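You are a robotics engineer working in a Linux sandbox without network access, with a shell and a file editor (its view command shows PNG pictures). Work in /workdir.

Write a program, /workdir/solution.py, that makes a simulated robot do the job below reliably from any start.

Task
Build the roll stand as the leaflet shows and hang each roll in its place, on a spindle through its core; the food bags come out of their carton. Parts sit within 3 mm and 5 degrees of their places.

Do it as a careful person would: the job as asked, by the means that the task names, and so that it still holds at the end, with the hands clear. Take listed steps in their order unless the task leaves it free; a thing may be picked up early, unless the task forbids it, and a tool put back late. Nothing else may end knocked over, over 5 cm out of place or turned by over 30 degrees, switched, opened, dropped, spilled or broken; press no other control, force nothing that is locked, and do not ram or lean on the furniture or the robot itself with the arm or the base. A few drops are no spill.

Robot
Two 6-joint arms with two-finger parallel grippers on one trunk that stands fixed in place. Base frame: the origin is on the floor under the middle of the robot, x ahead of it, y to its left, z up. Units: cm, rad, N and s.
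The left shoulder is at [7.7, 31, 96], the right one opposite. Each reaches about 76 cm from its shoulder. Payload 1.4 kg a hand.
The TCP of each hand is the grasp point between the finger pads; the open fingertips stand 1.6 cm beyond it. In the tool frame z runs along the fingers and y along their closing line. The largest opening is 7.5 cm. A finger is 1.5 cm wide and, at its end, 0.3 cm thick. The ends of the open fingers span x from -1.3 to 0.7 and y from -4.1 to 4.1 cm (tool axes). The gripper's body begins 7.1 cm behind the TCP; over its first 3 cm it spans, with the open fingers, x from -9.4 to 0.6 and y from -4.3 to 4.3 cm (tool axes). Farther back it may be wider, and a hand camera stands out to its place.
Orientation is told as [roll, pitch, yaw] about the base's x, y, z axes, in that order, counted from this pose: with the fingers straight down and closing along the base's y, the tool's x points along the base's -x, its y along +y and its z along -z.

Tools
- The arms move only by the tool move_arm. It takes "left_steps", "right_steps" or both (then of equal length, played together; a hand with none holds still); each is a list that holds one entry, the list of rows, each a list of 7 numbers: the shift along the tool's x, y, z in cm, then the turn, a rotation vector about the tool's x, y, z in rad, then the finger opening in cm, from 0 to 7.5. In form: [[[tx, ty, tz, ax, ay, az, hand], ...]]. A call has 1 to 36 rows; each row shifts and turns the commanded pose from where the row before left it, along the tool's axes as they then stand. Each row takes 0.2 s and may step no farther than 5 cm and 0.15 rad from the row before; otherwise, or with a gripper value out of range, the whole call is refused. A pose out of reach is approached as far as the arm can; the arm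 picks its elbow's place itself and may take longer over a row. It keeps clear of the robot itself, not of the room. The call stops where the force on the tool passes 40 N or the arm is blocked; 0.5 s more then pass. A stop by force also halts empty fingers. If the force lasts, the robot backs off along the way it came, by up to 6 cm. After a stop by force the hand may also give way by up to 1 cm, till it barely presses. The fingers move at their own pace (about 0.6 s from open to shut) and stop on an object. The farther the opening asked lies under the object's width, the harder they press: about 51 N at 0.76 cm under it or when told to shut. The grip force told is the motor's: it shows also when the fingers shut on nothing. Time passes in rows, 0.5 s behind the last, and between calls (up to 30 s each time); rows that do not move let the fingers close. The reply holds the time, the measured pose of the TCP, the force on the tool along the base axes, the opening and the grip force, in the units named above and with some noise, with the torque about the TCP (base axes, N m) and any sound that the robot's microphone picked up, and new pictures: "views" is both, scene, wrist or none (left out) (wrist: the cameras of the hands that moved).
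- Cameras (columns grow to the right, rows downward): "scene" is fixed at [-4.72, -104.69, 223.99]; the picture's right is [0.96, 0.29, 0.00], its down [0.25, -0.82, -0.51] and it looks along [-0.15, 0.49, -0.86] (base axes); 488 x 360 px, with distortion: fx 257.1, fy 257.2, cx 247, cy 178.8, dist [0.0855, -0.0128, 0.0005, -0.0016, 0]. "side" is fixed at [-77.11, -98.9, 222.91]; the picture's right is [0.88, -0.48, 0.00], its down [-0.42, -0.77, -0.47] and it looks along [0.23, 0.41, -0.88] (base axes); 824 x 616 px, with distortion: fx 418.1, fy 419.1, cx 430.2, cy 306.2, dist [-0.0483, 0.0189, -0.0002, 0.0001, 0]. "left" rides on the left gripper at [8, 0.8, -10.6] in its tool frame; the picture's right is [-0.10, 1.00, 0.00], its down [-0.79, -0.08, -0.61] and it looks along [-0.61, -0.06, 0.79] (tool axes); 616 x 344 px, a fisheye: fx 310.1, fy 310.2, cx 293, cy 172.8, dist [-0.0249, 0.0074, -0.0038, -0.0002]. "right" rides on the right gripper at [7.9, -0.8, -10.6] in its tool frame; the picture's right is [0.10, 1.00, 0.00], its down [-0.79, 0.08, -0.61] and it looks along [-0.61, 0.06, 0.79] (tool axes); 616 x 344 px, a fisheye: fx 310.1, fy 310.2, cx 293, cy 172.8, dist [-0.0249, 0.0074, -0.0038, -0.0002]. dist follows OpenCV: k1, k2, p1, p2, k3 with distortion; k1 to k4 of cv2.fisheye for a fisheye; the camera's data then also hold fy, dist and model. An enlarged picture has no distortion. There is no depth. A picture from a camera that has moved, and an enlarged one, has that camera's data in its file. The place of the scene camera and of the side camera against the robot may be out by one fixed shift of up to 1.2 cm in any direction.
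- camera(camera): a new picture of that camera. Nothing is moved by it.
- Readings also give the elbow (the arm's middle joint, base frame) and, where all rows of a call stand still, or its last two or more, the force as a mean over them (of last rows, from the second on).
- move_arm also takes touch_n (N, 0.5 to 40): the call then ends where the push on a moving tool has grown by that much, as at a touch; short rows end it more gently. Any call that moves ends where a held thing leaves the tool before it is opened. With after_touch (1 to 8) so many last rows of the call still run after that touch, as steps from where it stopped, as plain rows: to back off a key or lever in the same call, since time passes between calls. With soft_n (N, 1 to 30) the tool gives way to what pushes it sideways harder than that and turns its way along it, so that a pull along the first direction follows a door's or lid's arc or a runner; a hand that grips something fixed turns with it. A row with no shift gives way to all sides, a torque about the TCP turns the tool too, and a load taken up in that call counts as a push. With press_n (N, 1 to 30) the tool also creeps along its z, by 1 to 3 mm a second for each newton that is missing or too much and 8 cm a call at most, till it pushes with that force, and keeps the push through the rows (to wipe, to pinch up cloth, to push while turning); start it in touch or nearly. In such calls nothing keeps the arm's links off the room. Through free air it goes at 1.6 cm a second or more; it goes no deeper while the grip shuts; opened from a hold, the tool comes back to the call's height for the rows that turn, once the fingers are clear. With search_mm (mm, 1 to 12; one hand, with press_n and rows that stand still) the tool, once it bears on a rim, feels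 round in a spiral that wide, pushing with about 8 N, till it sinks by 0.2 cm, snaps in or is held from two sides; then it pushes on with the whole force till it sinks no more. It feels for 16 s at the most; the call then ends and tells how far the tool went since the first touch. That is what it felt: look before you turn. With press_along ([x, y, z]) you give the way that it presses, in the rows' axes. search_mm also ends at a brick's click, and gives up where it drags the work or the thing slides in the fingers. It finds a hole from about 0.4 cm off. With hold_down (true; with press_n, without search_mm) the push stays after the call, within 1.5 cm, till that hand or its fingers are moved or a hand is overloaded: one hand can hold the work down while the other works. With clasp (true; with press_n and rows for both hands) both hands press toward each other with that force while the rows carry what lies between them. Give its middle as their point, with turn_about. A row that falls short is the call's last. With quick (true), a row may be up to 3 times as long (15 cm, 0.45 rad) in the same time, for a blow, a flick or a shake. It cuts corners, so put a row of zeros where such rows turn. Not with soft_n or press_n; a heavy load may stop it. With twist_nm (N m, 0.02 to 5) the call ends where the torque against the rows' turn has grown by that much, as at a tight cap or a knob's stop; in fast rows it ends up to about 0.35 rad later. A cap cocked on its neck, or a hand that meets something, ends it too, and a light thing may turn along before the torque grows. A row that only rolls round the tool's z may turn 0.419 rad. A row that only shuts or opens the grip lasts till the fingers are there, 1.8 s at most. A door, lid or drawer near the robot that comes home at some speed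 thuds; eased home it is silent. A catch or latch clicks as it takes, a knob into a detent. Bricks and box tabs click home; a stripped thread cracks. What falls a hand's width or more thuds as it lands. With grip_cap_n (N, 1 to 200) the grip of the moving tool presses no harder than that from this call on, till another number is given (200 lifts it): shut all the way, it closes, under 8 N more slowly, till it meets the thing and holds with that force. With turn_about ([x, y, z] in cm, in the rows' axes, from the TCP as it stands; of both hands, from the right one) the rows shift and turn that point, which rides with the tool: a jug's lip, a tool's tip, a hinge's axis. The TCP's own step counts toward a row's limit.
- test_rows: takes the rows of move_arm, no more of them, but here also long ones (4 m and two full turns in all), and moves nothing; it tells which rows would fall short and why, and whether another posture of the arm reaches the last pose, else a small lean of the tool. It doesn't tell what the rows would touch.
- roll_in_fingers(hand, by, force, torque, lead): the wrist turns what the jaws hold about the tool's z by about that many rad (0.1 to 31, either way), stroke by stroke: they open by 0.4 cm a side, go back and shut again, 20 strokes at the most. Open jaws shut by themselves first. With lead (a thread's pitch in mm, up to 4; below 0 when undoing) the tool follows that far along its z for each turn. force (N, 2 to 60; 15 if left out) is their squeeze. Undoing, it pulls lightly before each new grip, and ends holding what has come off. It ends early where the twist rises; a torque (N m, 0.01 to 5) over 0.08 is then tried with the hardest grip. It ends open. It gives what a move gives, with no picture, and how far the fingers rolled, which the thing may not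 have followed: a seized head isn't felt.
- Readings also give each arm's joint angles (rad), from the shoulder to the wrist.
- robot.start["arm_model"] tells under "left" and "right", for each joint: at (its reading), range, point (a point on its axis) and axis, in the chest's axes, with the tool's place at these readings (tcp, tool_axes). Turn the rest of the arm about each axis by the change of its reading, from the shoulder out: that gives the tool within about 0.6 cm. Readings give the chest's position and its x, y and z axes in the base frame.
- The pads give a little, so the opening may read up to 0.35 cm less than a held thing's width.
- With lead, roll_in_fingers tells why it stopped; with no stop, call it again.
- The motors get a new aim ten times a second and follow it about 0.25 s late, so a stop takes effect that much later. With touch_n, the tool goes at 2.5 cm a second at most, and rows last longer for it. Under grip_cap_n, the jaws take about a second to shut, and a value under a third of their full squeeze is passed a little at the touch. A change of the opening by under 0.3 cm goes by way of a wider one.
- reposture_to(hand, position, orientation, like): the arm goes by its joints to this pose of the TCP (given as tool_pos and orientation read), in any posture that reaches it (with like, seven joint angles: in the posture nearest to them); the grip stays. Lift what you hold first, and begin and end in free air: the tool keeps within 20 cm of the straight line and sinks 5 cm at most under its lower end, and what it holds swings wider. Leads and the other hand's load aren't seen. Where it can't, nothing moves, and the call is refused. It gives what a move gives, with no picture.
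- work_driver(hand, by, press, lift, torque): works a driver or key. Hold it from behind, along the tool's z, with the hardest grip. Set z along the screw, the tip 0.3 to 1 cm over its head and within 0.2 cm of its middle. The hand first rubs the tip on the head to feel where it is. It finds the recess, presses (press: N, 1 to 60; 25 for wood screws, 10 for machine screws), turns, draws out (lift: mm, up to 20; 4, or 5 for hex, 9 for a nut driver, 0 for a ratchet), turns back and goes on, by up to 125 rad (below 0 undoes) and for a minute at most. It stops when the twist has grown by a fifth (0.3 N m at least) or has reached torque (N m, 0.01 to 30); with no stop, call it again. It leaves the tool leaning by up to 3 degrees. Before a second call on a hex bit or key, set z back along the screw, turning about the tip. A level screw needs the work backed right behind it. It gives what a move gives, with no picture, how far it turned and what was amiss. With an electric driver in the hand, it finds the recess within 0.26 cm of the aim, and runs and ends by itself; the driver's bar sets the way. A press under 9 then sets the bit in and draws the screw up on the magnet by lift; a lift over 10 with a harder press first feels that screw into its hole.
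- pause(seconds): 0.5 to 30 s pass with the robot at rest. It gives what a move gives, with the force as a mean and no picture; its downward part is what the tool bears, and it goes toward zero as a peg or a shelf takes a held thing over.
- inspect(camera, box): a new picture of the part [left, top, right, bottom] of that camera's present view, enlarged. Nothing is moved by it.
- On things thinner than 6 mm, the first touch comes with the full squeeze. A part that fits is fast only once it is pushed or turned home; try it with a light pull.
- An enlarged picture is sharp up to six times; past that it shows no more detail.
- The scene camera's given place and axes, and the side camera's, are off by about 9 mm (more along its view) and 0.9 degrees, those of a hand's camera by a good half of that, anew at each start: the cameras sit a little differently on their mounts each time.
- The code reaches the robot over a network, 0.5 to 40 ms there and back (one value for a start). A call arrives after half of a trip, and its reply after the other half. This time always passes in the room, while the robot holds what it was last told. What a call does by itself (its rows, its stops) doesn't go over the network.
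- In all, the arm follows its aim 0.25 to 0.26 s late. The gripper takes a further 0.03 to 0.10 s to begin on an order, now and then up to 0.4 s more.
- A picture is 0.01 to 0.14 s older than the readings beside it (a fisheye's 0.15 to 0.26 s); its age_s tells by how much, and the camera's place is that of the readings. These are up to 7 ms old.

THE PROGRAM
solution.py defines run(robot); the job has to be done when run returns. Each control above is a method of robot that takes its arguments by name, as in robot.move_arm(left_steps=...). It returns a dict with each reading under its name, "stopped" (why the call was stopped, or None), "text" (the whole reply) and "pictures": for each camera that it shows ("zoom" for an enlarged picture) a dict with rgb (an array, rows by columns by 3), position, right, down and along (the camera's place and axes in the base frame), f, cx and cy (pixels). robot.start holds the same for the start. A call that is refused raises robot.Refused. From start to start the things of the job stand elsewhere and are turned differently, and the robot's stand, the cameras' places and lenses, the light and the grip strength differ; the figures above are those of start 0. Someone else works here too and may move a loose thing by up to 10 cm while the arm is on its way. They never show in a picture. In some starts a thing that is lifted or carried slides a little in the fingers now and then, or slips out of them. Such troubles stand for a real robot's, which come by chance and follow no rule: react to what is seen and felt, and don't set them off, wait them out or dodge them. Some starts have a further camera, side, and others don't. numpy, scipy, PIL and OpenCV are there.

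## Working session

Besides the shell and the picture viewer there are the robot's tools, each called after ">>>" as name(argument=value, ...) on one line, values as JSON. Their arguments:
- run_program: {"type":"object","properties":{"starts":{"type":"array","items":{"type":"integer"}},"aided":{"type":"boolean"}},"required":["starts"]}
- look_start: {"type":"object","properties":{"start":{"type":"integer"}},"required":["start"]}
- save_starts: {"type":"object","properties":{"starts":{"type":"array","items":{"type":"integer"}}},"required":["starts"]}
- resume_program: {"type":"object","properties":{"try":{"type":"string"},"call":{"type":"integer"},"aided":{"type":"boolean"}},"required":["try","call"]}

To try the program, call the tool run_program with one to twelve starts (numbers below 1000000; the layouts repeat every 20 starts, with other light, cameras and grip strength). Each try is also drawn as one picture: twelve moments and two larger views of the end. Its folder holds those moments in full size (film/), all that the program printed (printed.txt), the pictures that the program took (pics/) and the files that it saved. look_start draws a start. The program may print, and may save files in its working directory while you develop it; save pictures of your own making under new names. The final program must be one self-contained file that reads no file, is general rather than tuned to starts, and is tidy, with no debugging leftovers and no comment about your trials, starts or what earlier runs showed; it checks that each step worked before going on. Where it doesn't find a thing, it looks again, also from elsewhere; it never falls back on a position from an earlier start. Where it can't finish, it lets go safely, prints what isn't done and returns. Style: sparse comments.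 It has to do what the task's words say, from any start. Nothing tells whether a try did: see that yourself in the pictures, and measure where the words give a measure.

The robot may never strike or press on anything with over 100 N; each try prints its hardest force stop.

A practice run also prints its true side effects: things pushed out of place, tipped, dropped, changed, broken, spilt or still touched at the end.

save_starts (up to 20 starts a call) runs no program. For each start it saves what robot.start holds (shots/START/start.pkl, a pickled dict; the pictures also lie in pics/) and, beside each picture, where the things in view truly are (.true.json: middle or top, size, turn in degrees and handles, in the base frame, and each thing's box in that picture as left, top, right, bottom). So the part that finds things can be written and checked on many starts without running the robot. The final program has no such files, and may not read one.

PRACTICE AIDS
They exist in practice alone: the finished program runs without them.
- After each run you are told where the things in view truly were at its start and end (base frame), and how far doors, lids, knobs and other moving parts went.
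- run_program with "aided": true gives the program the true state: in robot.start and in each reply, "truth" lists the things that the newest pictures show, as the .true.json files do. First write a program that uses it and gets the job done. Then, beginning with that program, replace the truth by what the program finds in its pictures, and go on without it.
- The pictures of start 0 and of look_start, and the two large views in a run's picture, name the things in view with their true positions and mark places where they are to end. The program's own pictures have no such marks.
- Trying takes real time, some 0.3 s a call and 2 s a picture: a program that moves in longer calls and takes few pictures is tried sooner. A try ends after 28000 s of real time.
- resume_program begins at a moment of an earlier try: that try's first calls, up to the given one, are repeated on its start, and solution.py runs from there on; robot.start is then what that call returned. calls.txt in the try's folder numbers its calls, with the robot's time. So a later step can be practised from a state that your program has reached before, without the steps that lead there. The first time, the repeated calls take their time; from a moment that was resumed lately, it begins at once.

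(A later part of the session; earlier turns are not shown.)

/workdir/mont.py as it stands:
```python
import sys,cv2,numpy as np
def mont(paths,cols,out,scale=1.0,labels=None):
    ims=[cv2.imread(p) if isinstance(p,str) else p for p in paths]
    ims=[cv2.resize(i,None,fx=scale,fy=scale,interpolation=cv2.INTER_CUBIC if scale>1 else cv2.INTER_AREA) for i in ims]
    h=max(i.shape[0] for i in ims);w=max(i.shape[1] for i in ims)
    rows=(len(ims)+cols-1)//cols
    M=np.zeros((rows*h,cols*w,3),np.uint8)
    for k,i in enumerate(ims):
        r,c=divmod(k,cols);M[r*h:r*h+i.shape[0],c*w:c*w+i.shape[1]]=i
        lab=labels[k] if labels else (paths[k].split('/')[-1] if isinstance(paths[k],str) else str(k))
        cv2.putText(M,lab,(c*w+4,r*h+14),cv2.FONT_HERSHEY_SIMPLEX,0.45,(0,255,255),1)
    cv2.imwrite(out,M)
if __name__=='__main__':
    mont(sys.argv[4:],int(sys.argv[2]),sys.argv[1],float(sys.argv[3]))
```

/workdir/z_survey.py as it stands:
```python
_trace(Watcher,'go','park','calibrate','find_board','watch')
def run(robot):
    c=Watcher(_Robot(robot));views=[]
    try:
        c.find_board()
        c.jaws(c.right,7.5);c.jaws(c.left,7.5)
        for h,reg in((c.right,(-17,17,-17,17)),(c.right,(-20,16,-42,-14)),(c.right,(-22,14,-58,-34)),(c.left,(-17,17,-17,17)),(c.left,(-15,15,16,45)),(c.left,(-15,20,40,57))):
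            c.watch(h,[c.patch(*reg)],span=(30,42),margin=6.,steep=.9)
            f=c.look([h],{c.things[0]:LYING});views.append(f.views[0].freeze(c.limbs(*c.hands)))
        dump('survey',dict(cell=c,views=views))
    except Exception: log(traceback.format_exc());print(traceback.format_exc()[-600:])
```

```bash
cd /workdir && cat src/d_hand.py src/e_cell.py
```

```text
# ---------------------------------------------------------------- hands

OPEN = 7.5
ARM_RADIUS = 4.5
BODY_SKIN = np.vstack([PALM.skin, CAMERA.skin])


def finger_skin(opening):
    return np.vstack([FINGERS[side].skin + (0, side * opening / 2, 0) for side in (-1, 1)])


class Hand:
    """An arm with its gripper and camera. Its true pose is its reading plus errors learnt from the pictures."""

    FRICTION = np.radians([0.12, 0.28, 0.16, 0.14, 0.14, 0.14])
    # Sigmas of the joints' offsets, their sag, the tool's offset, the shoulder's, and a rest that holds only nearby.
    ERRORS = np.r_[np.radians([0.6, 0.7, 0.8, 2.2, 2.2, 1.5, 0, 0.7, 0.7, 1.5, 2, 1]),
                   [0.3] * 3, [0.01] * 3, 1.2, 1.2, 0.5, 0.008, 0.008, 0.025, [0.09] * 3, [0.003] * 3]

    def __init__(self, name, start):
        self.name, self.side = name, 1 if name == "left" else -1
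        self.chain = Chain(start["arm_model"][name], np.array(start["chest position"]))
        self.mean, self.cov = np.zeros(30), np.eye(30)
        self.fingers = [Part("finger", FINGERS[side], np.eye(4), self) for side in (-1, 1)]
        self.body = self.fingers + [Part("palm", PALM, np.eye(4), self), Part("camera", CAMERA, np.eye(4), self)]
        lengths = np.linalg.norm(np.diff(self.chain.points[1:5], axis=0), axis=1)
        self.arm = [Part("arm", plain(OTHER, rings([(-2, ARM_RADIUS), (n + 2, ARM_RADIUS)], 8)), None) for n in lengths]
        self.held, self.opening, self.lag, self.seen_at = None, OPEN, np.zeros(6), np.zeros(6)
        self.read(start)
        self.command = self.reading
        picture = start["pictures"][name]
        self.camera = Part("camera", None, inv(self.reading) @ camera_pose(picture), self)
        self.gains = white_balance(picture)
        self.lens = View(picture, self.camera, self.gains)

    def read(self, reply):
        self.reading = along(reply[self.name + "_tool_pos"])
        self.reading[:3, :3] = Rotation.from_euler("xyz", reply[self.name + "_orientation"]).as_matrix()
        self.reading = self.reading @ FINGERS_DOWN
        self.q = self.chain.solve(self.reading)[0]
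        self.width, self.force = reply[self.name + "_width"], np.array(reply[self.name + "_force"])
        for finger, side in zip(self.fingers, (-1, 1)):
            finger.place = shift(y=side * max(self.width, 0) / 2)
        self.place = self.pose_at(self.q)
        joints = self.chain.joints(self.q)[1]
        for link, a, b in zip(self.arm, joints[1:], joints[2:]):
            link.place = along(a) @ pointing(b - a)

    @property
    def pose(self):
        return self.place

    def rides(self, other):
        return self is other

    def nearness(self, q):
        return np.exp(-np.linalg.norm(q - self.seen_at, axis=-1) / 0.6)

    def slopes(self, q):
        """How each unknown error moves the tool at these joint angles, in the tool's axes."""
        T, points, axes = self.chain.joints(q)
        R, tcp = T[..., :3, :3], T[..., None, :3, 3]
        joints = np.concatenate([np.cross(axes, tcp - points) @ R, axes @ R], -1)
        load = (axes * np.cross((tcp + points[..., 5:, :]) / 2 - points, -Z)).sum(-1, keepdims=True) / 40
        shoulder = np.block([[R, 0 * R], [np.cross(np.eye(3), tcp - points[..., :1, :]) @ R, R]])
        tool = np.broadcast_to(np.eye(6), joints.shape)
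        rest = tool * self.nearness(q)[..., None, None]
        return np.concatenate([joints, joints * load, tool, shoulder, rest], -2) * self.ERRORS[:, None]

    def pose_at(self, q):
        return nudge(self.chain.pose(q), self.mean @ self.slopes(q))

    def solve(self, T):
        """Joint angles that truly bring the tool to these poses, and the room left to the limits."""
        q, room = self.chain.solve(T)
        for _ in range(2):
            q, room = self.chain.solve(T @ inv(nudge(np.eye(4), self.mean @ self.slopes(q))))
        return q, room

    def reaches(self, *poses):
        """The least room over stacks of poses, element by element."""
        return np.min([self.solve(T)[1] for T in np.broadcast_arrays(*poses)], axis=0)

    def doubt(self):
        """The covariance of the tool's true pose, before a look."""
        keep = np.r_[np.ones(24), np.full(6, 0.9 * self.nearness(self.q))]
        self.mean, self.cov = self.mean * keep, self.cov * np.outer(keep, keep) + np.diag(1 - keep ** 2)
        self.seen_at = self.q
        self.place = self.pose_at(self.q)
        A = self.slopes(self.q)
        return A.T @ self.cov @ A

    def learn(self, cov):
        """Takes in that a look has put the tool at self.place, with this covariance."""
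        A = self.slopes(self.q)
        before = A.T @ self.cov @ A
        gain = self.cov @ A @ inv(before)
        self.mean = self.mean + gain @ offset(self.pose_at(self.q), self.place)
        self.cov = self.cov - gain @ (before - cov) @ gain.T

    def shoulder(self):
        return self.chain.points[0] + (self.mean * self.ERRORS)[18:21]

    def bones(self, q):
        """Points along the arm's links."""
        points = self.chain.joints(q)[1]
        shares = np.linspace(0.2, 1, 5)[:, None]
        links = [points[..., k:k + 1, :] * (1 - shares) + points[..., k + 1:k + 2, :] * shares for k in (1, 2)]
        return np.concatenate(links + [points[..., 4:, :]], -2)

    def rows(self, path, pace):
        """The poses to command along a path of joint angles, with friction and lag allowed for."""
        poses = self.chain.pose(path)
        steps = offset(poses[:-1], poses[1:])
        cost = np.maximum(np.linalg.norm(steps[:, :3], axis=1), 27 * np.linalg.norm(steps[:, 3:], axis=1)) / pace
        way = np.r_[0, np.cumsum(cost)]
        share = np.linspace(0, 1, int(1.25 * way[-1]) + 3)
        eased = way[-1] * (share - np.sin(2 * np.pi * share) / (8 * np.pi))
        q = np.stack([np.interp(eased, way, joint) for joint in path.T], -1)
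        going = q[1:] - q[np.maximum(np.arange(len(q) - 1) - 2, 0)]
        return self.chain.pose(q[1:] + self.lag + self.FRICTION * np.clip(going / np.radians(0.08), -1, 1))


# ---------------------------------------------------------------- moving

FAR = 7.5
JOINT_LEVERS = np.array([45, 50, 35, 25, 22, 15])


def clearance(points, parts, radius=0.0):
    """For each set of balls of this radius, how far it stays from the parts, up to FAR."""
    gaps = np.full(len(points), FAR + radius)
    low, high = points.min(1) - gaps[:, None], points.max(1) + gaps[:, None]
    for part in parts:
        pose, shape = part.pose, part.shape
        corners = apply(pose, box(*np.c_[shape.low, shape.high].ravel()))
        rows = np.flatnonzero(((low < corners.max(0)) & (high > corners.min(0))).all(1))
        local = apply(inv(pose), points[rows])
        row, k = np.nonzero(np.maximum(shape.low - local, local - shape.high).max(2) < gaps[rows, None])
        for some in np.array_split(np.arange(len(row)), len(row) // 5000 + 1):
            np.minimum.at(gaps, rows[row[some]], shape.distance(local[row[some], k[some]]))
    return gaps - radius


class Cell:
    """The robot among the things that it knows of."""

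    def __init__(self, robot):
        self.robot = robot
        self.hands = self.left, self.right = [Hand(name, robot.start) for name in ("left", "right")]
        self.board, self.trunk = Part("board", BOARD, np.eye(4)), Part("trunk", TRUNK, np.eye(4))
        shapes = {"rack": RACK, "leaflet": LEAFLET, "table": TABLE, "wall": WALL}
        self.fixtures = [self.board, self.trunk] + [Part(*item, np.eye(4), self.board) for item in shapes.items()]
        self.things, self.missing = [], []

    def other(self, hand):
        return self.left if hand is self.right else self.right

    def limbs(self, *hands):
        """The parts of these arms, and what they carry."""
        return [p for hand in hands for p in hand.body + hand.arm + [t for t in self.things if t.rides(hand)]]

    def still(self):
        return self.fixtures + [t for t in self.things if not any(t.rides(hand) for hand in self.hands)]

    def call(self, control, **arguments):
        reply = getattr(self.robot, control)(**arguments)
        for hand in self.hands:
            hand.read(reply)
        return reply

    def send(self, hand, poses, **options):
        """Commands these poses in turn. Returns None, or why the arm did not get through them."""
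        if apart(hand.command, poses[0], 30) > 4.4:
            poses = np.concatenate([line(hand.command, poses[0])[1:-1], poses])
        for some in np.array_split(poses, -(-len(poses) // 36)):
            steps = offset(np.concatenate([hand.command[None], some[:-1]]), some)
            rows = np.c_[steps, np.full(len(steps), hand.opening)].tolist()
            reply = self.call("move_arm", **{hand.name + "_steps": [rows]}, **options)
            hand.command = some[-1]
            if reply["stopped"] or "as far as the arm can" in reply["text"]:
                hand.command = hand.reading
                return reply["stopped"] or "out of reach"
        return None

    def follow(self, hand, path, pace, free=True, **options):
        """Goes along joint angles. In free air, what the arm falls short by is added to later commands."""
        stopped = self.send(hand, hand.rows(path, pace), **options)
        if free and not stopped:
            hand.lag = np.clip(hand.lag + 0.7 * (path[-1] - hand.q), -0.06, 0.06)
        self.check_hold(hand)
        return stopped

    def check_hold(self, hand):
        if hand.held and hand.width < 0.6 * hand.held.shape.high[1] * 2:
            lost, hand.held = hand.held, None
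            for thing in [t for t in self.things if t.rides(lost)]:
                thing.put(thing.pose, self.board)
                self.forget(thing)
            raise Trouble(f"the {lost.name} slipped out of the {hand.name} hand")

    def forget(self, thing):
        """The thing is no longer where it was thought to be."""
        self.things.remove(thing)
        self.missing.append(thing)

    def slide(self, hand, *targets, pace=1.5, **options):
        """Goes along straight lines."""
        path, room = hand.solve(line(hand.pose, *targets))
        if room[1:].min() < min(room[0], 0) - 0.01:
            raise Trouble(f"the {hand.name} hand cannot reach along its way")
        return self.follow(hand, np.vstack([hand.q, path[1:]]), pace, **options)

    def settle(self, hand, target, within=0.15, lever=10.0):
        """Goes straight to a pose in free air, and corrects till the readings agree."""
        for _ in range(7):
            if apart(hand.pose, target, lever) < within:
                break
            stopped = self.slide(hand, target)
            if stopped:
                raise Trouble(f"the {hand.name} hand was stopped: {stopped}")
            within *= 1.08

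    def jaws(self, hand, opening, **options):
        hand.opening = float(np.clip(opening, 0, OPEN))
        self.send(hand, np.array([hand.command] * 3), **options)

    def skin(self, hand):
        """Points all over the gripper and its load, in the tool's axes."""
        loads = [apply(inv(hand.pose) @ t.pose, t.shape.skin) for t in self.things if t.rides(hand)]
        return np.vstack([finger_skin(hand.width), BODY_SKIN] + loads)

    def gaps(self, hand, q, skin=None, parts=None):
        """For each row of joint angles, how far arm and skin stay from the parts, up to FAR."""
        skin = self.skin(hand) if skin is None else skin
        parts = self.still() + self.limbs(self.other(hand)) if parts is None else parts
        bones = clearance(hand.bones(q), [part for part in parts if part is not self.trunk], ARM_RADIUS)
        return np.minimum(clearance(apply(hand.pose_at(q), skin), parts), bones)

    def route(self, hand, goal, straight, margin):
        """A free path of joint angles to the goal, or None. It keeps the margin but for near its ends."""
        ends = np.array([hand.q, hand.solve(goal)[0]])
        slack = np.minimum(self.gaps(hand, ends) - 0.3, margin)
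        share = np.clip(RANDOM.uniform(-0.4, 1.4, (160, 1)), 0, 1)
        if straight:
            between = nudge(hand.pose, share * offset(hand.pose, goal))
        else:
            between = hand.pose_at(ends[0] + share * (ends[1] - ends[0]) + RANDOM.normal(0, 0.12, (160, 6)))
        aside = RANDOM.uniform((-18, -16, -4), (10, 16, 24), (160, 3)) * RANDOM.uniform(0.2, 1, (160, 1))
        q, room = hand.solve(along(aside) @ between)
        nodes = np.vstack([ends, q[room > 0.02]])

        def leg(a, b):
            if straight:
                path, room = hand.solve(line(hand.pose_at(a), hand.pose_at(b), step=2.0))
            else:
                path, room = np.linspace(a, b, int(np.linalg.norm((b - a) * JOINT_LEVERS) / 1.8) + 2), np.ones(3)
            away = np.linalg.norm((path[:, None] - ends) * JOINT_LEVERS, axis=2)
            need = np.minimum((slack + 0.1 * away).min(1), margin)
            return path if (room[1:-1] > 0).all() and (self.gaps(hand, path) >= need).all() else None

        legs = {(0, 1): leg(*ends)}
        if legs[0, 1] is not None:
            return legs[0, 1]
        nodes = np.vstack([ends, nodes[2:][self.gaps(hand, nodes[2:]) > margin]])
        cost = cdist(nodes * JOINT_LEVERS, nodes * JOINT_LEVERS) + 4
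        while len(legs) < 120:
            before = dijkstra(cost, indices=0, return_predecessors=True)[1]
            if before[1] < 0:
                break
            way = [1]
            while way[0]:
                way.insert(0, before[way[0]])
            for a, b in zip(way, way[1:]):
                if (a, b) not in legs:
                    legs[a, b] = leg(nodes[a], nodes[b])
                if legs[a, b] is None:
                    cost[a, b] = cost[b, a] = 0
                    near = np.linalg.norm((nodes[:, None] - nodes[[a, b]]) * JOINT_LEVERS, axis=2) < 10
                    cost[np.ix_(*near.T)] *= 1.3
                    break
            else:
                return np.vstack([legs[pair] for pair in zip(way, way[1:])])
        return None

    def go(self, hand, goal, straight=False, margin=2.5):
        """Goes to a pose around whatever is in the way; straight keeps the load from tilting."""
        if hand.reaches(goal) < -0.01:
            raise Trouble(f"the {hand.name} hand cannot reach its goal")
        self.make_room(hand, goal[None])
        for share in (1.0, 0.8, 0.5):
            path = self.route(hand, goal, straight, margin * share)
            if path is not None:
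                stopped = self.follow(hand, path, 2.0 if straight else 3.0 if hand.held else 3.6)
                if stopped:
                    raise Trouble(f"the {hand.name} hand was stopped: {stopped}")
                return
            if not self.other(hand).held:
                self.park(self.other(hand))
        raise Trouble(f"no free way for the {hand.name} hand")

    def make_room(self, hand, poses):
        """Parks the other hand if it is empty and near these poses."""
        other = self.other(hand)
        if not other.held and self.gaps(hand, hand.solve(poses)[0], parts=self.limbs(other)).min() < 2.5:
            self.park(other)

    def park(self, hand):
        y, yaw = grid(np.arange(26, 50, 4.0), (-0.4, 0, 0.4))
        poses = flat_pose(25, hand.side * y, 104, yaw) @ FINGERS_DOWN
        q, room = hand.solve(poses)
        goal = poses[np.argmax(np.minimum(self.gaps(hand, q), 5) + 0.1 * y - abs(yaw) - 99 * (room < 0.02))]
        for margin in (3.0, 2.0, 1.0):
            path = self.route(hand, goal, bool(hand.held), margin)
            if path is not None and not self.follow(hand, path, 3.0):
                return
        raise Trouble(f"the {hand.name} hand cannot get out of the way")
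```

```bash
cd /workdir && cat src/f_sight.py
```

```text
# ---------------------------------------------------------------- finding

# How unsure a part's pose is: when it has just been seen, when it may have been nudged, and when it has been found.
SEEN = spread(0.06, 0.06, 0.02, 0.05, 0.05, 0.2)
NUDGED = spread(0.35, 0.3, 0.06, 0.2, 0.2, 1.2)
FOUND = spread(0.9, 0.5, 0.06, 0.2, 0.2, 2.0)
ROLLING = spread(0, 0, 0.1, 0, 0.5, 0)
GRIPPED = spread(0.35, 0.08, 0.35, 0.8, 2.5, 0.7)
REGIONS = [(-20, 14, -58, -34), (-20, 16, -42, -14), (-17, 17, -17, 17), (-17, 17, 14, 44), (-17, 20, 38, 57),
           (12, 36, 0, 44)]
CELL = 0.4
TABLE_X, TABLE_Y = np.arange(-26, 40, CELL), np.arange(-66, 61, CELL)


def racked(board):
    """The parts that the board's racks hold."""
    places = [("panel", PANEL, RACK_PANELS, 0.3), ("rail", RAIL, RACK_RAILS, 0.8), ("spindle", SPINDLE, RACK_SPINDLES, 1.8)]
    return [Part(name, shape, shift(0, y, z), board) for name, shape, ys, z in places for y in ys]


def laid_out(board):
    """The loose things at the places that the board has for them."""
    rolls = [Part(name, shape, shift(0, CRADLES[name], shape.radius), board) for name, shape in ROLLS.items()]
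    return [Part("base", BASE, shift(), board), Part("carton", CARTON, shift(0.3, CRADLES["white"]), board)] + rolls[:3]


def loosened(part, cov):
    """A round part has no turn about its axis to find, but may lie a little higher or lower."""
    if not isinstance(part.shape, Rod):
        return cov
    return (cov + ROLLING) * np.outer([1, 1, 1, 0, 1, 1], [1, 1, 1, 0, 1, 1])


def likeness(part, views, parts):
    """How far the pixels that should show a part have its colour, up to 1. White is told from silver by its light."""
    colours, lights = [np.zeros(1)], [np.zeros(1)]
    for view in views:
        uv = view.grid(4).reshape(-1, 2)
        uv = uv[cast(view.pose, view.rays(uv), [part])[1] == 0]
        uv = uv[cast(view.pose, view.rays(uv), [part] + parts + view.blockers)[1] == 0]
        colours.append(sample(view.colours, uv) @ (AKIN[np.unique(part.shape.colours)].max(0) > 0.55))
        green = view.rgb[view.colours[..., GREEN] > 0.7]
        if len(green) > 500:
            lights.append(sample(view.rgb, uv)[:, 1] / np.percentile(green[:, 1], 70))
    white = np.clip((np.percentile(np.concatenate(lights), 30) - 0.9) / 0.35, 0, 1)
    return min(1, np.concatenate(colours).mean() / 0.5) * {"white": white, "silver": 1 - white}.get(part.name, 1)


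class Watcher(Cell):
    """Finds the things, and keeps track of them and of the hands."""

    def __init__(self, robot):
        super().__init__(robot)
        self.recent = []

    def forget(self, thing):
        super().forget(thing)
        self.recent = []

    def parts(self):
        return self.still() + self.limbs(*self.hands)

    def named(self, name):
        return [thing for thing in self.things if thing.name == name]

    def shoot(self, *hands, balance=False):
        rows = {hand.name + "_steps": [[[0.0] * 6 + [hand.opening]]] for hand in hands}
        pictures = self.call("move_arm", views="wrist", **rows)["pictures"]
        for hand in hands:
            self.check_hold(hand)
            hand.gains = white_balance(pictures[hand.name]) if balance else hand.gains
        return [View(pictures[hand.name], hand.camera, hand.gains) for hand in hands]

    def look(self, hands, loose=(), views=None):
        """Fits the hands and the loose parts to new pictures; loose tells what is unsure beyond the usual."""
        views = views or self.shoot(*hands)
        wanted, loose = [self.board] + self.things, dict(loose)
        shown = [thing for thing in self.things if thing.doubt is not None and any(
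            view.shows(apply(inv(view.pose) @ thing.pose, thing.shape.skin)).any() for view in views)]
        doubts = {thing: loosened(thing, loose.get(thing, thing.doubt)) for thing in shown + list(loose)}
        fit = Fit(views, self.parts(), wanted, {**{hand: hand.doubt() for hand in hands}, **doubts})
        fit.good = True
        for hand, view in zip(hands, views):
            count, share = fit.support([part for part in self.still() if part in wanted], view)
            if count > 30 and share > 0.5:
                hand.learn(fit.doubt(hand))
            else:
                fit.good = False
        for thing in doubts:
            count, share = fit.support([part for part in self.things if part.rides(thing)])
            if share > 0.5 and count > 15 and (fit.good or thing in loose):
                thing.doubt = fit.doubt(thing) + SEEN
            elif thing not in loose:
                fit.undo(thing)
        return fit

    def vantage(self, hand, groups, span=(19, 32), margin=3.0, steep=0.5, unlike=()):
        """The tool pose from which this hand's camera sees each group of points best."""
        points = np.vstack(groups)
        share = block_diag(*[np.full((len(group), 1), 1 / len(group)) for group in groups])
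        middle, count = points.mean(0), 3000
        bearing = np.arctan2(*(middle - hand.shoulder())[1::-1])
        yaw, tip, lean = RANDOM.uniform((-1.9, -0.6, -0.4), (1.9, 0.6, 0.9), (count, 3)).T
        poses = turn(Z, bearing + yaw) @ turn(X, tip) @ turn(Y, -lean) @ FINGERS_DOWN
        aim = hand.lens.rays(hand.lens.centre + RANDOM.uniform((-190, -125), (190, -10), (count, 2)))
        seen = apply(hand.camera.place, aim * RANDOM.uniform(*span, (count, 1)))
        poses[:, :3, 3] = middle - np.einsum("nij,nj->ni", poses[:, :3, :3], seen)
        q, room = hand.solve(poses)
        keep = (room > 0.06) & (poses[:, 2, 3] > BOARD_Z + margin)
        poses, q = np.concatenate([hand.pose[None], poses[keep]]), np.vstack([hand.q, q[keep]])
        eyes = poses @ hand.camera.place
        p = apply(inv(eyes), points)
        worth = hand.lens.shows(p, 12) * np.minimum(1.0, span[0] / np.linalg.norm(p, axis=2))
        worth *= np.clip(unit(eyes[:, None, :3, 3] - points)[..., 2] / steep, 0, 1) ** 3
        worth *= in_sight(hand.camera.pose, p.reshape(-1, 3), self.limbs(hand)).reshape(worth.shape)
        toil = 0.002 * np.linalg.norm((q - hand.q) * JOINT_LEVERS, axis=1)
        for view in unlike:
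            toil += 0.6 * np.exp(-np.linalg.norm(eyes[:, :3, 3] - view.pose[:3, 3], axis=1) / 10)

        def merit(k):
            return np.log(worth[k] @ share + 0.02).mean(-1) - toil[k]

        order = np.argsort(-merit(np.arange(len(q))))[:250]
        order = order[self.gaps(hand, q[order]) > margin][:50]
        if not len(order):
            raise Trouble(f"the {hand.name} camera has no place to look from")
        screens = self.still() + self.limbs(self.other(hand))
        for k in order:
            worth[k] *= in_sight(eyes[k], p[k], screens)
        return poses[order[np.argmax(merit(order))]]

    def watch(self, hand, groups, **options):
        goal = self.vantage(hand, groups, **options)
        if apart(goal, hand.pose) > 0.1:
            self.go(hand, goal, straight=bool(hand.held))

    def patch(self, x0, x1, y0, y1):
        """Points over a part of the table, given in the board's axes."""
        x, y = grid(np.linspace(x0, x1, 5), np.linspace(y0, y1, 6))
        return apply(self.board.pose, np.c_[x, y, np.full(len(x), 3.0)])

    def calibrate(self, hand, view):
        """Finds how the camera sits on its mount, from the outline of the fingers. Tells whether it did."""
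        marks = outline(view, hand.body, hand.fingers)
        points = apply(inv(view.pose), marks["point"])
        out = 2.5 * marks["normal"] * marks["lit"][:, None]
        light = np.log(view.rgb.mean(-1) + 8)

        def contrast(d):
            uv = view.pixels(points - d[:, None])
            return np.tanh(sample(light, uv + out) - sample(light, uv - out)).mean(1)

        hand.camera.place = hand.camera.place @ along(climb(contrast, [1.8] * 3))
        uv = outline(view, hand.body, hand.fingers)["uv"]
        (left, top), (right, bottom) = np.clip([uv.min(0) - 12, uv.max(0) + 12], 0, view.size).astype(int).tolist()
        views = [view]
        for side in ([left, top, (left + right) // 2, bottom], [(left + right) // 2, top, right, bottom]):
            zoom = self.robot.inspect(camera=hand.name, box=side)["pictures"]["zoom"]
            views.append(View(zoom, hand.camera, hand.gains))
        fit = Fit(views, hand.body, hand.fingers, {hand.camera: spread(0.15, 0.15, 0.3, 0.1, 0.1, 0.4)})
        return fit.support(hand.fingers)[1] > 0.65

    def sight_board(self, hand, view, guess, widths):
        """Roughly where the board lies and how the camera is tilted, by the colours; and how well they match."""
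        eye, uv = view.pose, view.grid(9).reshape(-1, 2)
        rays = view.rays(uv)
        keep = np.isinf(cast(eye, rays, self.limbs(*self.hands))[0]) & (rays @ eye[2, :3] < -0.25) & (rays[:, 2] > 0.5)
        rays, seen = rays[keep], sample(view.colours, uv[keep]).argmax(1)
        ahead = eye[:3, :3] @ unit(np.array([0, -0.3, 1]))
        pivot = along(eye[:3, 3] + ahead * (BOARD_Z - eye[2, 3]) / ahead[2])
        nominal = Part("board", BOARD, shift())
        fixed = [nominal, Part("leaflet", LEAFLET, shift())] + racked(nominal)
        spots = np.column_stack(grid(np.arange(-30, 50, 0.8), np.arange(-80, 80, 0.8), 0.0))

        def chances(source, scene):
            colour = cast(along(source), unit(spots - source), scene)[2].reshape(100, 200)
            return (AKIN / AKIN.sum(1, keepdims=True))[np.where(colour == OTHER, GREY, colour)]

        def score(d):
            camera = inv(nudge(pivot, d) @ inv(pivot) @ guess) @ eye
            slant = rays @ np.swapaxes(camera[:, :3, :3], 1, 2)
            ground = camera[:, None, :2, 3] - slant[..., :2] / slant[..., 2:] * camera[:, None, 2:3, 3]
            cell = np.clip(((ground - spots[0, :2]) / 0.8).round(), 0, (99, 199)).astype(int)
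            return odds[cell[..., 0], cell[..., 1], seen].mean(1)

        for blur, widths in ((2.5, [*widths[:2], 0.1, 0.01, 0.01, widths[2]]), (1.2, [4, 4, 2.5, 0.1, 0.1, 0.1]),
                             (0.7, [2, 2, 1.5, 0.05, 0.05, 0.05])):
            bare, full = (chances((inv(guess) @ eye)[:3, 3], scene) for scene in (fixed, fixed + laid_out(nominal)))
            loose = cv2.GaussianBlur(np.maximum(full - bare, 0), (0, 0), 4)
            chance = cv2.GaussianBlur(bare, (0, 0), blur) * (1 - loose.sum(-1, keepdims=True)) + loose
            odds = np.log(chance + 0.02)
            best = climb(score, widths)
            merit, guess = score(best[None])[0], nudge(pivot, best) @ inv(pivot) @ guess
        level = nudge(along(eye[:3, 3]), np.r_[0, 0, 0, np.cross(guess[:3, 2], Z)]) @ along(-eye[:3, 3])
        board = flat_pose(*(level @ guess)[:2, 3], BOARD_Z, heading(level @ guess))
        return board, board @ inv(guess) @ eye, merit

    def take_bearings(self, hand, first):
        """Calibrates a camera and ties its hand to the board. The first hand also fixes the board's place."""
        self.jaws(hand, 6.0)
        tried, calibrated = [], False
        for _ in range(5):
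            strip = [self.patch(-17, 14, y, y + 30) for y in (-45, -15, 15)]
            self.watch(hand, strip, span=(36, 48), margin=7.0, steep=0.7, unlike=tried)
            view, = self.shoot(hand, balance=True)
            calibrated = calibrated or self.calibrate(hand, view)
            board, eye, _ = self.sight_board(hand, view, self.board.pose, (6, 6, 0.12))
            self.board.place = board if first else self.board.place
            before, prior = (hand.mean, hand.cov), hand.doubt()
            hand.place = self.board.pose @ inv(board) @ eye @ inv(hand.camera.place)
            hand.learn(0.25 * prior)
            fit = self.look([hand], views=[view])
            tried.append(view.freeze(self.limbs(*self.hands)))
            if calibrated and fit.good and fit.support([self.board] + self.things)[1] > 0.65:
                return view
            hand.mean, hand.cov = before
        raise Trouble(f"the {hand.name} camera does not find the board")

    def traces(self, views, height):
        """From above, what the known things leave unexplained: colours, and edges as doubled angles."""
        x, y = grid(TABLE_X, TABLE_Y)
        spots = apply(self.board.pose, np.c_[x, y, self.ground(x, y) + height])
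        total, weights = 0, 0.01
        for view in views:
            uv = view.grid(3)
            which = cast(view.pose, view.rays(uv).reshape(-1, 3), self.still() + view.blockers)[1].reshape(uv.shape[:2])
            free = sum(cv2.erode(np.float32(which == k), np.ones((3, 3))) for k, part in enumerate(self.still())
                       if part.name in ("board", "table"))
            p = apply(inv(view.pose), spots).reshape(len(TABLE_X), -1, 3)
            uv, far = view.pixels(p), np.linalg.norm(p, axis=-1)
            weight = view.shows(p) * sample(free, (uv - 1) / 3) ** 2
            weight = (weight * ((view.pose[2, 3] - BOARD_Z - height) * 35 / far ** 2) ** 4)[..., None]
            a, b = np.gradient(np.log(sample(view.rgb, uv) + 20), axis=(0, 1))
            edges = np.stack([(a * a - b * b).sum(-1), 2 * (a * b).sum(-1)], -1)
            edges /= (a * a + b * b).sum(-1, keepdims=True) + 0.004
            total, weights = total + weight * np.dstack([edges, sample(view.colours, uv)]), weights + weight
        return np.float32(total / weights), np.float32(0.01 / weights[..., 0])

    @staticmethod
    def ground(x, y):
        """The height of the board or the table, in the board's axes."""
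        return np.where((x > BOARD.low[0]) & (abs(y) < BOARD.high[1]), 0, TABLE_Z - BOARD_Z)

    def likely_places(self, views, shape, count):
        """Poses in the board's axes at which something of this shape's size and colour seems to lie."""
        (length, width, height), middle = (shape.high - shape.low) / 2, (shape.high + shape.low) / 2
        traces, unseen = self.traces(views, height)
        colour = traces[..., 2:] @ AKIN[np.unique(shape.colours)].max(0) + 0.4 * unseen
        reach = int(np.hypot(length + 2, width + 2) / CELL)
        x, y = np.mgrid[-reach:reach + 1, -reach:reach + 1] * CELL
        angles, scores = np.arange(48) * np.pi / 48, []
        for angle in angles:
            u, v = x * np.cos(angle) + y * np.sin(angle), y * np.cos(angle) - x * np.sin(angle)
            lengthwise = -traces[..., 0] * np.cos(2 * angle, dtype="f") - traces[..., 1] * np.sin(2 * angle, dtype="f")

            def mean(image, mask):
                return cv2.filter2D(image, -1, np.float32(mask / mask.sum()), borderType=cv2.BORDER_CONSTANT)

            sides = [mean(lengthwise, (abs(u) < length) & (abs(v - s * (width + 0.1)) < 0.4)) for s in (-1, 1)]
            ends = mean(-lengthwise, (abs(abs(u) - length) < 0.5) & (abs(v) < width))
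            inside = mean(colour, (abs(u) < length) & (abs(v) < 0.85 * width))
            out = np.maximum((abs(u) - length) / 2, abs(v) - width - 0.2)
            scores.append(inside * (np.minimum(*sides) + 0.4 * ends + inside - mean(colour, (out > 0.2) & (out < 1))))
        scores, places = np.array(scores) * (TABLE_X > BOARD.low[0])[:, None], []
        for _ in range(count):
            k, i, j = np.unravel_index(scores.argmax(), scores.shape)
            scores[np.arange(k - 3, k + 4) % 48, max(i - 5, 0):i + 6, max(j - 5, 0):j + 6] = -9
            floor = self.ground(TABLE_X[i], TABLE_Y[j]) + height
            for flip in (0, np.pi)[:1 + (shape is CARTON)]:
                places.append(flat_pose(TABLE_X[i], TABLE_Y[j], floor, angles[k] + flip) @ along(-middle))
        return places

    def try_place(self, part, views, doubt):
        """Fits a part that is not among the known things; tells how well it shows there, up to about 1."""
        points = apply(part.pose, part.shape.skin)
        views = [view for view in views if view.shows(apply(inv(view.pose), points)).mean() > 0.15]
        views = sorted(views, key=lambda view: np.linalg.norm(view.pose[:3, 3] - part.pose[:3, 3]))[:3]
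        if not views:
            return 0.0
        doubts = {part: loosened(part, doubt), **{view.camera: spread(*[0.05] * 3, *[0.1] * 3) for view in views}}
        fit = Fit(views, self.still() + [part], [part], doubts)
        for view in views:
            fit.undo(view.camera)
        (count, share), (ends, end_share) = (fit.support([part], across=a, clear=0.2) for a in (False, True))
        part.doubt = fit.doubt(part) + 4 * SEEN
        merit = 0.7 * share * min(1, count / 30) + 0.3 * end_share * min(1, ends / 8)
        return merit * (0.5 + 0.5 * likeness(part, views, self.still()))

    def detect(self, name, shape, views, guesses=()):
        """Looks for a thing in these views, first at the guessed places. If it is there, it is added to the things."""
        best, found = 0.6, None
        for places in (lambda: guesses, lambda: self.likely_places(views, shape, 5)):
            for place in places():
                part = Part(name, shape, place, self.board)
                merit = self.try_place(part, views, FOUND)
                if merit > best:
                    best, found = merit, part
            if best > 0.8:
                break
        if found:
            self.things.append(found)
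        return found

    def scan(self, region):
        """Adds a view of this part of the table to the recent ones."""
        patch = self.patch(*region)
        hand = min(self.hands, key=lambda h: np.linalg.norm(patch.mean(0) - h.shoulder()) + 25 * bool(h.held))
        if not hand.held:
            self.jaws(hand, OPEN)
        self.make_room(hand, (along(patch.mean(0) + 15 * Z) @ FINGERS_DOWN)[None])
        self.watch(hand, [patch], span=(28, 44), margin=5.0, steep=0.85, unlike=self.recent)
        fit = self.look([hand])
        if fit.good:
            self.recent = self.recent[-5:] + [fit.views[0].freeze(self.limbs(*self.hands))]

    def find(self, name, shape, guesses):
        """Looks for a thing in the recent views, then from one place after another, outward from the first guess."""
        x, y = np.clip(guesses[0][:2, 3], (-6, -48), (12, 44))
        regions = sorted(REGIONS, key=lambda r: abs(np.mean(r[2:]) - y))
        for region in [(x - 16, x + 16, y - 13, y + 13)] * 2 + regions[:2] + regions + [None]:
            found = self.recent and self.detect(name, shape, self.recent, guesses)
            if found:
                return found
            if region:
                self.scan(region)
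        raise Trouble(f"the {name} is not to be found")

    def find_board(self):
        guess = flat_pose(47, 0, BOARD_Z, 0)
        sights = [self.sight_board(hand, hand.lens, guess, (22, 28, 0.25)) for hand in self.hands]
        self.board.place = max(sights, key=lambda sight: sight[2])[0]
        self.things = racked(self.board)
        self.recent = [self.take_bearings(self.left, True), self.take_bearings(self.right, False)]

    def place_trunk(self):
        """The room's axes are tied to the board; this puts the robot's body where the shoulders are in them."""
        left, right = self.left.shoulder(), self.right.shoulder()
        middle = (left + right - self.left.chain.points[0] - self.right.chain.points[0]) / 2
        self.trunk.place = flat_pose(*middle[:2], 0, np.arctan2(right[0] - left[0], left[1] - right[1]))
```

```bash
cd /workdir && cat src/g_skills.py src/z_dev.py src/z_survey.py dev.py t_reach.py
```

```text
# ---------------------------------------------------------------- handling

TOUCH = 22
SQUEEZE = {"carton": 14, "silver": 35, "brown": 35, "blue": 35, "white": 35}


def grips(xs, zs, leans, spins=0.0, best=(0.0, 0.2), weights=(0.06, 0.6)):
    """Tool poses across a part, in its axes, and what each costs for straying from the best x and lean."""
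    x, z, lean, flip, spin = grid(xs, zs, leans, (0, np.pi), spins)
    poses = turn(X, spin) @ shift(x, 0, z) @ turn(Z, flip) @ turn(Y, -lean) @ FINGERS_DOWN
    return poses, weights[0] * abs(x - best[0]) + weights[1] * abs(lean - best[1]) + 0.8 * abs(spin)


def usual_grips(part):
    leans = np.arange(-0.2, 0.91, 0.1)
    if part.shape is PANEL:
        xs = (-10.3, -6.5, -5.6, -4.7, -1.2, 0, 1.2, 4.7, 5.6)
        poses, cost = grips(xs, 0, leans, best=(1.5, 0.3))
        return shift(z=panel_top(poses[:, 0, 3]) - 2.4) @ poses, cost
    if part.shape is RAIL:
        return grips(np.arange(-8, 8.1, 1), 2.1, leans)
    if part.shape is CARTON:
        return grips(np.arange(-4, 4.1, 1), 3.4, leans, best=(-2, 0.2))
    if part.shape is SPINDLE:
        return grips(np.arange(-8, 8.1, 2), 0.85, leans)
    return grips(np.arange(-4, 4.1, 1), 0.5, leans[:9], (-0.4, -0.2, 0, 0.2, 0.4), best=(0, 0.35), weights=(0.15, 0.8))


def girth(part):
    return 2 * part.shape.high[1]


def backed(poses, distance):
    """Tool poses moved as nearly upward as the fingers' pads allow."""
    closing = poses[..., :3, 1]
    return along(unit(Z - closing * closing[..., 2:]) * np.asarray(distance)[..., None]) @ poses


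def upright_rod(pose):
    """A rod's pose with its z upward."""
    return along(pose[:3, 3]) @ pointing(pose[:3, 0])


class Worker(Watcher):
    """Picks things up and puts them where they belong."""

    def ease(self, hand, poses, part, play, rise):
        """How well the hand can come down onto the part at these tool poses: 1 is well, 0 is not at all."""
        q = hand.solve(poses)[0]
        ease = np.minimum(hand.reaches(poses, backed(poses, rise)) / 0.12, 1)
        k = np.flatnonzero(ease > 0)
        if len(k):
            around = [p for p in self.still() if not p.rides(part)]
            fingers = finger_skin(min(girth(part) + play, OPEN))
            ease[k] = np.minimum(ease[k], clearance(apply(poses[k], fingers), around) / 0.4)
            k = k[ease[k] > 0]
        if len(k):
            ease[k] = np.minimum(ease[k], (self.gaps(hand, q[k], BODY_SKIN, around) - 0.4) / 1.8)
        return ease

    def choose(self, hand, part, options, goals=(), play=1.2, rise=6.0):
        """The best of these grips, and its merit. Each goal is a stack of poses of which the part has to get to one."""
        poses, cost = options
        stages = [part.pose[None]] + list(goals)
        room = np.min([hand.reaches(stage[:, None] @ poses).max(0) for stage in stages], axis=0)
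        k = np.flatnonzero(room > 0.01)
        k = k[np.argsort(cost[k] - 2 * np.minimum(room[k] / 0.12, 1) + RANDOM.uniform(0, 0.1, len(k)))]
        best = None, -np.inf
        for some in np.array_split(k, len(k) // 40 + 1):
            if not len(some) or 2 - cost[some].min() < best[1]:
                continue
            ease = np.minimum((clearance(apply(poses[some], BODY_SKIN), [Part("", part.shape, shift())]) - 0.4), 1)
            for stage in stages:
                live = np.flatnonzero(ease > 0.05)
                tools = (stage[:, None] @ poses[some[live]]).reshape(-1, 4, 4)
                ease[live] = np.minimum(ease[live], self.ease(hand, tools, part, play, rise).reshape(len(stage), -1).max(0))
            merit = np.where(ease > 0.12, 2 * ease - cost[some], -np.inf)
            best = max(best, (poses[some[merit.argmax()]], merit.max()), key=lambda pair: pair[1])
        return best

    def recheck(self, hands, part, doubt=NUDGED):
        """Looks at a part and tells whether it is about where it was thought to be."""
        before = part.place
        fit = self.look(hands, {part: doubt})
        (count, share), (ends, end_share) = fit.support([part]), fit.support([part], across=True)
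        if count >= 12 and share > 0.55 and (end_share > 0.35 or ends < 5):
            return True
        part.place = before
        return False

    def confirm(self, hand, part):
        """Makes sure of a part's pose, if need be from other places. Tells whether the hand has stayed put."""
        if self.recheck([hand], part):
            return True
        for _ in range(2):
            ends = np.array_split(apply(part.pose, part.shape.skin[np.argsort(part.shape.skin[:, 0])][::5]), 2)
            self.watch(hand, ends, span=(22, 34), steep=0.8, unlike=[hand.lens])
            if self.recheck([hand], part, FOUND):
                return False
        for thing in [t for t in self.things if t.rides(part)]:
            thing.put(thing.pose, self.board)
            self.forget(thing)
        raise Trouble(f"the {part.name} is not where it was")

    def close_on(self, hand, part, grasp, play=1.2):
        """Looks at the part from just over it, comes down and shuts the fingers on it."""
        self.jaws(hand, OPEN)
        heights = np.arange(2.0, 12.0, 0.5)
        over = backed(part.pose @ grasp, heights)
        free = clearance(apply(over, finger_skin(OPEN)), self.still()) > 1.3
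        free &= clearance(apply(over, finger_skin(0.0)), [part]) > 1.3
        height = heights[np.argmax(free)]
        self.go(hand, backed(part.pose @ grasp, height + 1))
        for _ in range(3):
            self.settle(hand, backed(part.pose @ grasp, height), 0.5)
            if not self.confirm(hand, part):
                self.go(hand, backed(part.pose @ grasp, height))
                self.look([hand], {part: SEEN})
                break
            if apart(hand.pose, backed(part.pose @ grasp, height), 10) < 1.2:
                break
        self.jaws(hand, girth(part) + play)
        target = part.pose @ grasp
        self.settle(hand, backed(target, height - 0.8), 0.25)
        if self.slide(hand, backed(target, 0.15), touch_n=TOUCH):
            self.slide(hand, backed(target, height))
            raise Trouble(f"the fingers met something on their way to the {part.name}")
        self.settle(hand, target, 0.2, 5)
        self.jaws(hand, 0, grip_cap_n=SQUEEZE.get(part.name, 200))
        if abs(hand.width + 0.1 - girth(part)) > 0.3 + 0.06 * girth(part):
            self.jaws(hand, girth(part) + play)
            self.slide(hand, backed(hand.pose, height))
            raise Trouble(f"the fingers did not close on the {part.name}")
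        return nudge(grasp, offset(grasp, inv(part.pose) @ hand.pose) * (1, 0, 1, 0, 1, 0))

    def take(self, hand, part, grasp, play=1.2):
        grasp = self.close_on(hand, part, grasp, play)
        part.holder, part.place, part.doubt, hand.held = hand, inv(grasp), SEEN, part
        self.recent = []

    def lift(self, hand, height):
        if self.slide(hand, raised(hand.pose, height), touch_n=30):
            raise Trouble(f"the {hand.held.name} is caught")

    def let_go(self, hand, part, holder, play=1.0):
        """Opens the fingers and draws them off the part."""
        part.put(part.pose, holder)
        hand.held, self.recent = None, []
        self.jaws(hand, girth(part) + play, grip_cap_n=200)
        heights = np.arange(1.5, 9.0, 0.5)
        free = clearance(apply(backed(hand.pose, heights), finger_skin(0.0)), self.still()) > 1.5
        height = heights[np.argmax(free) if free.any() else -1]
        if self.slide(hand, backed(hand.pose, height), touch_n=TOUCH):
            raise Trouble(f"the {hand.name} hand is caught at the {part.name}")

    def carrying(self, hand, part, pose):
        """The tool pose that brings a held part to this pose."""
        return pose @ inv(part.pose) @ hand.pose

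    def put_down(self, hand, pose):
        """Sets the held part down at this pose on the board or the table."""
        part = hand.held
        self.go(hand, self.carrying(hand, part, raised(pose, 3.5)), straight=True)
        self.look([hand], {part: SEEN})
        self.settle(hand, self.carrying(hand, part, raised(pose, 1.0)), 0.3)
        self.slide(hand, self.carrying(hand, part, raised(pose, -0.1)), free=False, touch_n=TOUCH)
        if isinstance(part.shape, Rod):
            part.put(upright_rod(part.pose), hand)
        self.let_go(hand, part, self.board)
        part.doubt = NUDGED
"""offline helpers"""
import glob,pickle,json,time
for f in sorted(glob.glob('/workdir/src/[a-y]_*.py')): exec(compile(open(f).read(),f,'exec'))
from lay import layout
from mont import mont
np.set_printoptions(precision=2,suppress=True,linewidth=170)
def rpy(p,o):
    T=shift(*p);T[:3,:3]=Rotation.from_euler('xyz',o).as_matrix();return T@FINGERS_DOWN
class H:
    def __init__(s,pose,mount): s.place=pose;s.mount=mount
    @property
    def pose(s): return s.place
def hand_parts(h,w):
    return [Part('f',FINGERS[s],shift(0,s*w/2,0),h) for s in(-1,1)]+[Part('palm',PALM,np.eye(4),h)]
def truth_parts(s):
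    L=layout(s);B=flat_pose(*L['org'],BOARD_Z,L['yaw'])
    P=[Part('board',BOARD,B),Part('rack',RACK,B),Part('leaflet',LEAFLET,B),Part('base',BASE,flat_pose(*L['base'],BOARD_Z,L['byaw']))]
    for t in L['T']:
        n=t['name'];c=t['centre'];y=np.radians(t['yaw'])
        if abs(wrap(y-L['yaw']))<0.012:y=L['yaw']
        if 'panel' in n:P.append(Part('panel',PANEL,flat_pose(c[0],c[1],75,y)))
        if 'rail' in n:P.append(Part('rail',RAIL,flat_pose(c[0],c[1],75.5,y)))
        if 'spindle' in n:P.append(Part('spindle',SPINDLE,flat_pose(*c,y)))
        if 'carton' in n:P+= [Part('carton',CARTON,B@shift(0.3,-40.7,0)),Part('flap',FLAP,B@shift(0.3,-40.7,0))]
        for k in ROLLS:
            if n.startswith(k):P.append(Part(k,ROLLS[k],flat_pose(*c,y)))
    return P
def draw(view,parts,wanted=None,sc=2,gamma=0.7):
    m=outline(view,parts,wanted or parts);pl,me=edges_near(view,m,4,3)
    im=cv2.resize((255*(view.rgb[...,::-1]/255)**gamma).astype(np.uint8),None,fx=sc,fy=sc,interpolation=cv2.INTER_CUBIC)
    hit=((np.abs(pl)<1.3)&(me>0.06)).any(1)
    for uv,h,sd in zip(m['uv'],hit,m['sides']):
        cv2.circle(im,tuple(((uv+.5)*sc*16-8).astype(int)),14,((0,255,0) if sd[0]!=sd[1] else (255,200,0)) if h else (0,0,255),-1,cv2.LINE_AA,4)
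    return im
PAL=np.array([(60,160,60),(60,200,240),(20,80,170),(240,140,40),(170,170,170),(0,0,0),(255,0,255)],np.float32)
def classes(view): return (view.colours@PAL[:6]).astype(np.uint8)
def bgr(view,g=0.7): return (255*(view.rgb[...,::-1]/255)**g).astype(np.uint8)
class R: pass
_SH={**{k:v for k,v in list(globals().items()) if isinstance(v,Shape)},**{'roll:'+k:v for k,v in ROLLS.items()},**{f'finger:{k}':v for k,v in FINGERS.items()}}
class _Un(pickle.Unpickler):
    def persistent_load(s,k): return None if k=='robot' else globals()[k[6:]] if k.startswith('class:') else _SH.get(k)
def revive(v):
    rgb=v.rgb;cam,bl=v.camera,v.blockers;pic=dict(rgb=rgb,f=v.focal[0],fy=v.focal[1],cx=v.centre[0]+.5,cy=v.centre[1]+.5)
    if v.dist is not None: pic.update(dist=v.dist,model='fisheye')
    G=cv2.GaussianBlur;cv2.GaussianBlur=lambda a,*k:a
    try: v.__init__(pic,cam,np.ones(3,np.float32))
    finally: cv2.GaussianBlur=G
    v.blockers=bl
def load(p):
    d=_Un(open(p,'rb')).load()
    for v in d.get('views',[]): revive(v)
    return d
from dev import *
import sys
def cell(s,cls=None):
    r=R();r.start=pickle.load(open(f'shots/{s}/start.pkl','rb'));c=(cls or Worker)(r);L=layout(s)
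    c.board.place=flat_pose(*L['org'],BOARD_Z,L['yaw']);c.things=racked(c.board)
    by=L['byaw'];by=by-np.pi if by>np.pi/4 else by
    c.base=Part('base',BASE,None);c.base.put(flat_pose(*L['base'],BOARD_Z,by),c.board);c.things.append(c.base)
    for t in L['T']:
        n=t['name'];y=np.radians(t['yaw'])
        for k in ROLLS:
            if n.startswith(k): p=Part(k,ROLLS[k],None);p.put(flat_pose(*t['centre'],y),c.board);c.things.append(p)
        if 'spindle' in n and t['centre'][2]<75: c.named('spindle')[2].put(flat_pose(*t['centre'],y),c.board)
    c.things.append(laid_out(c.board)[1]);return c
if __name__=='__main__':
  for s in range(20):
    c=cell(s);t=time.time();o=f"{s:2d} {c.base.pose[:2,3].round()} ";B=c.base.pose
    def f(h,p,goal): 
        g,m=c.choose(h,p,usual_grips(p),[goal]);return '  - ' if g is None or m==-np.inf else f'{m:4.1f}'
    P=c.named('panel');seats=[B@shift(0,y,PLATE) for y in(-GROOVE_Y,GROOVE_Y)]
    o+='R '+f(c.left,P[0],seats[0][None])+' L '+f(c.left,P[0],seats[1][None])
    P[0].put(seats[1],c.base);o+=' relay '+f(c.right,P[0],seats[0][None])
    P[0].put(seats[0],c.base);P[1].put(seats[1],c.base);Q=c.named('rail')
    def rs(k): return c.base.pose@shift((-RAIL_X,RAIL_X)[k],0,PLATE+RAIL_SEATS[k]-NOTCH)@turn(Z,[np.pi/2,-np.pi/2])
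    o+=' front '+f(c.left,Q[0],rs(0))+' rear'
    for d in(0,3,6,9,12):
        c.base.put(shift(-d)@B,c.board);o+=' '+f(c.left,Q[1],rs(1))
    o+=' relay'
    for d in(0,3,6,9,12):
        c.base.put(shift(-d)@B,c.board);Q[0].put(rs(0)[0],c.base);o+=' '+f(c.right,Q[0],rs(1))
    print(o,f'{time.time()-t:.0f}s',flush=True)cat: src/z_dev.py: No such file or directory
cat: src/z_survey.py: No such file or directory
```

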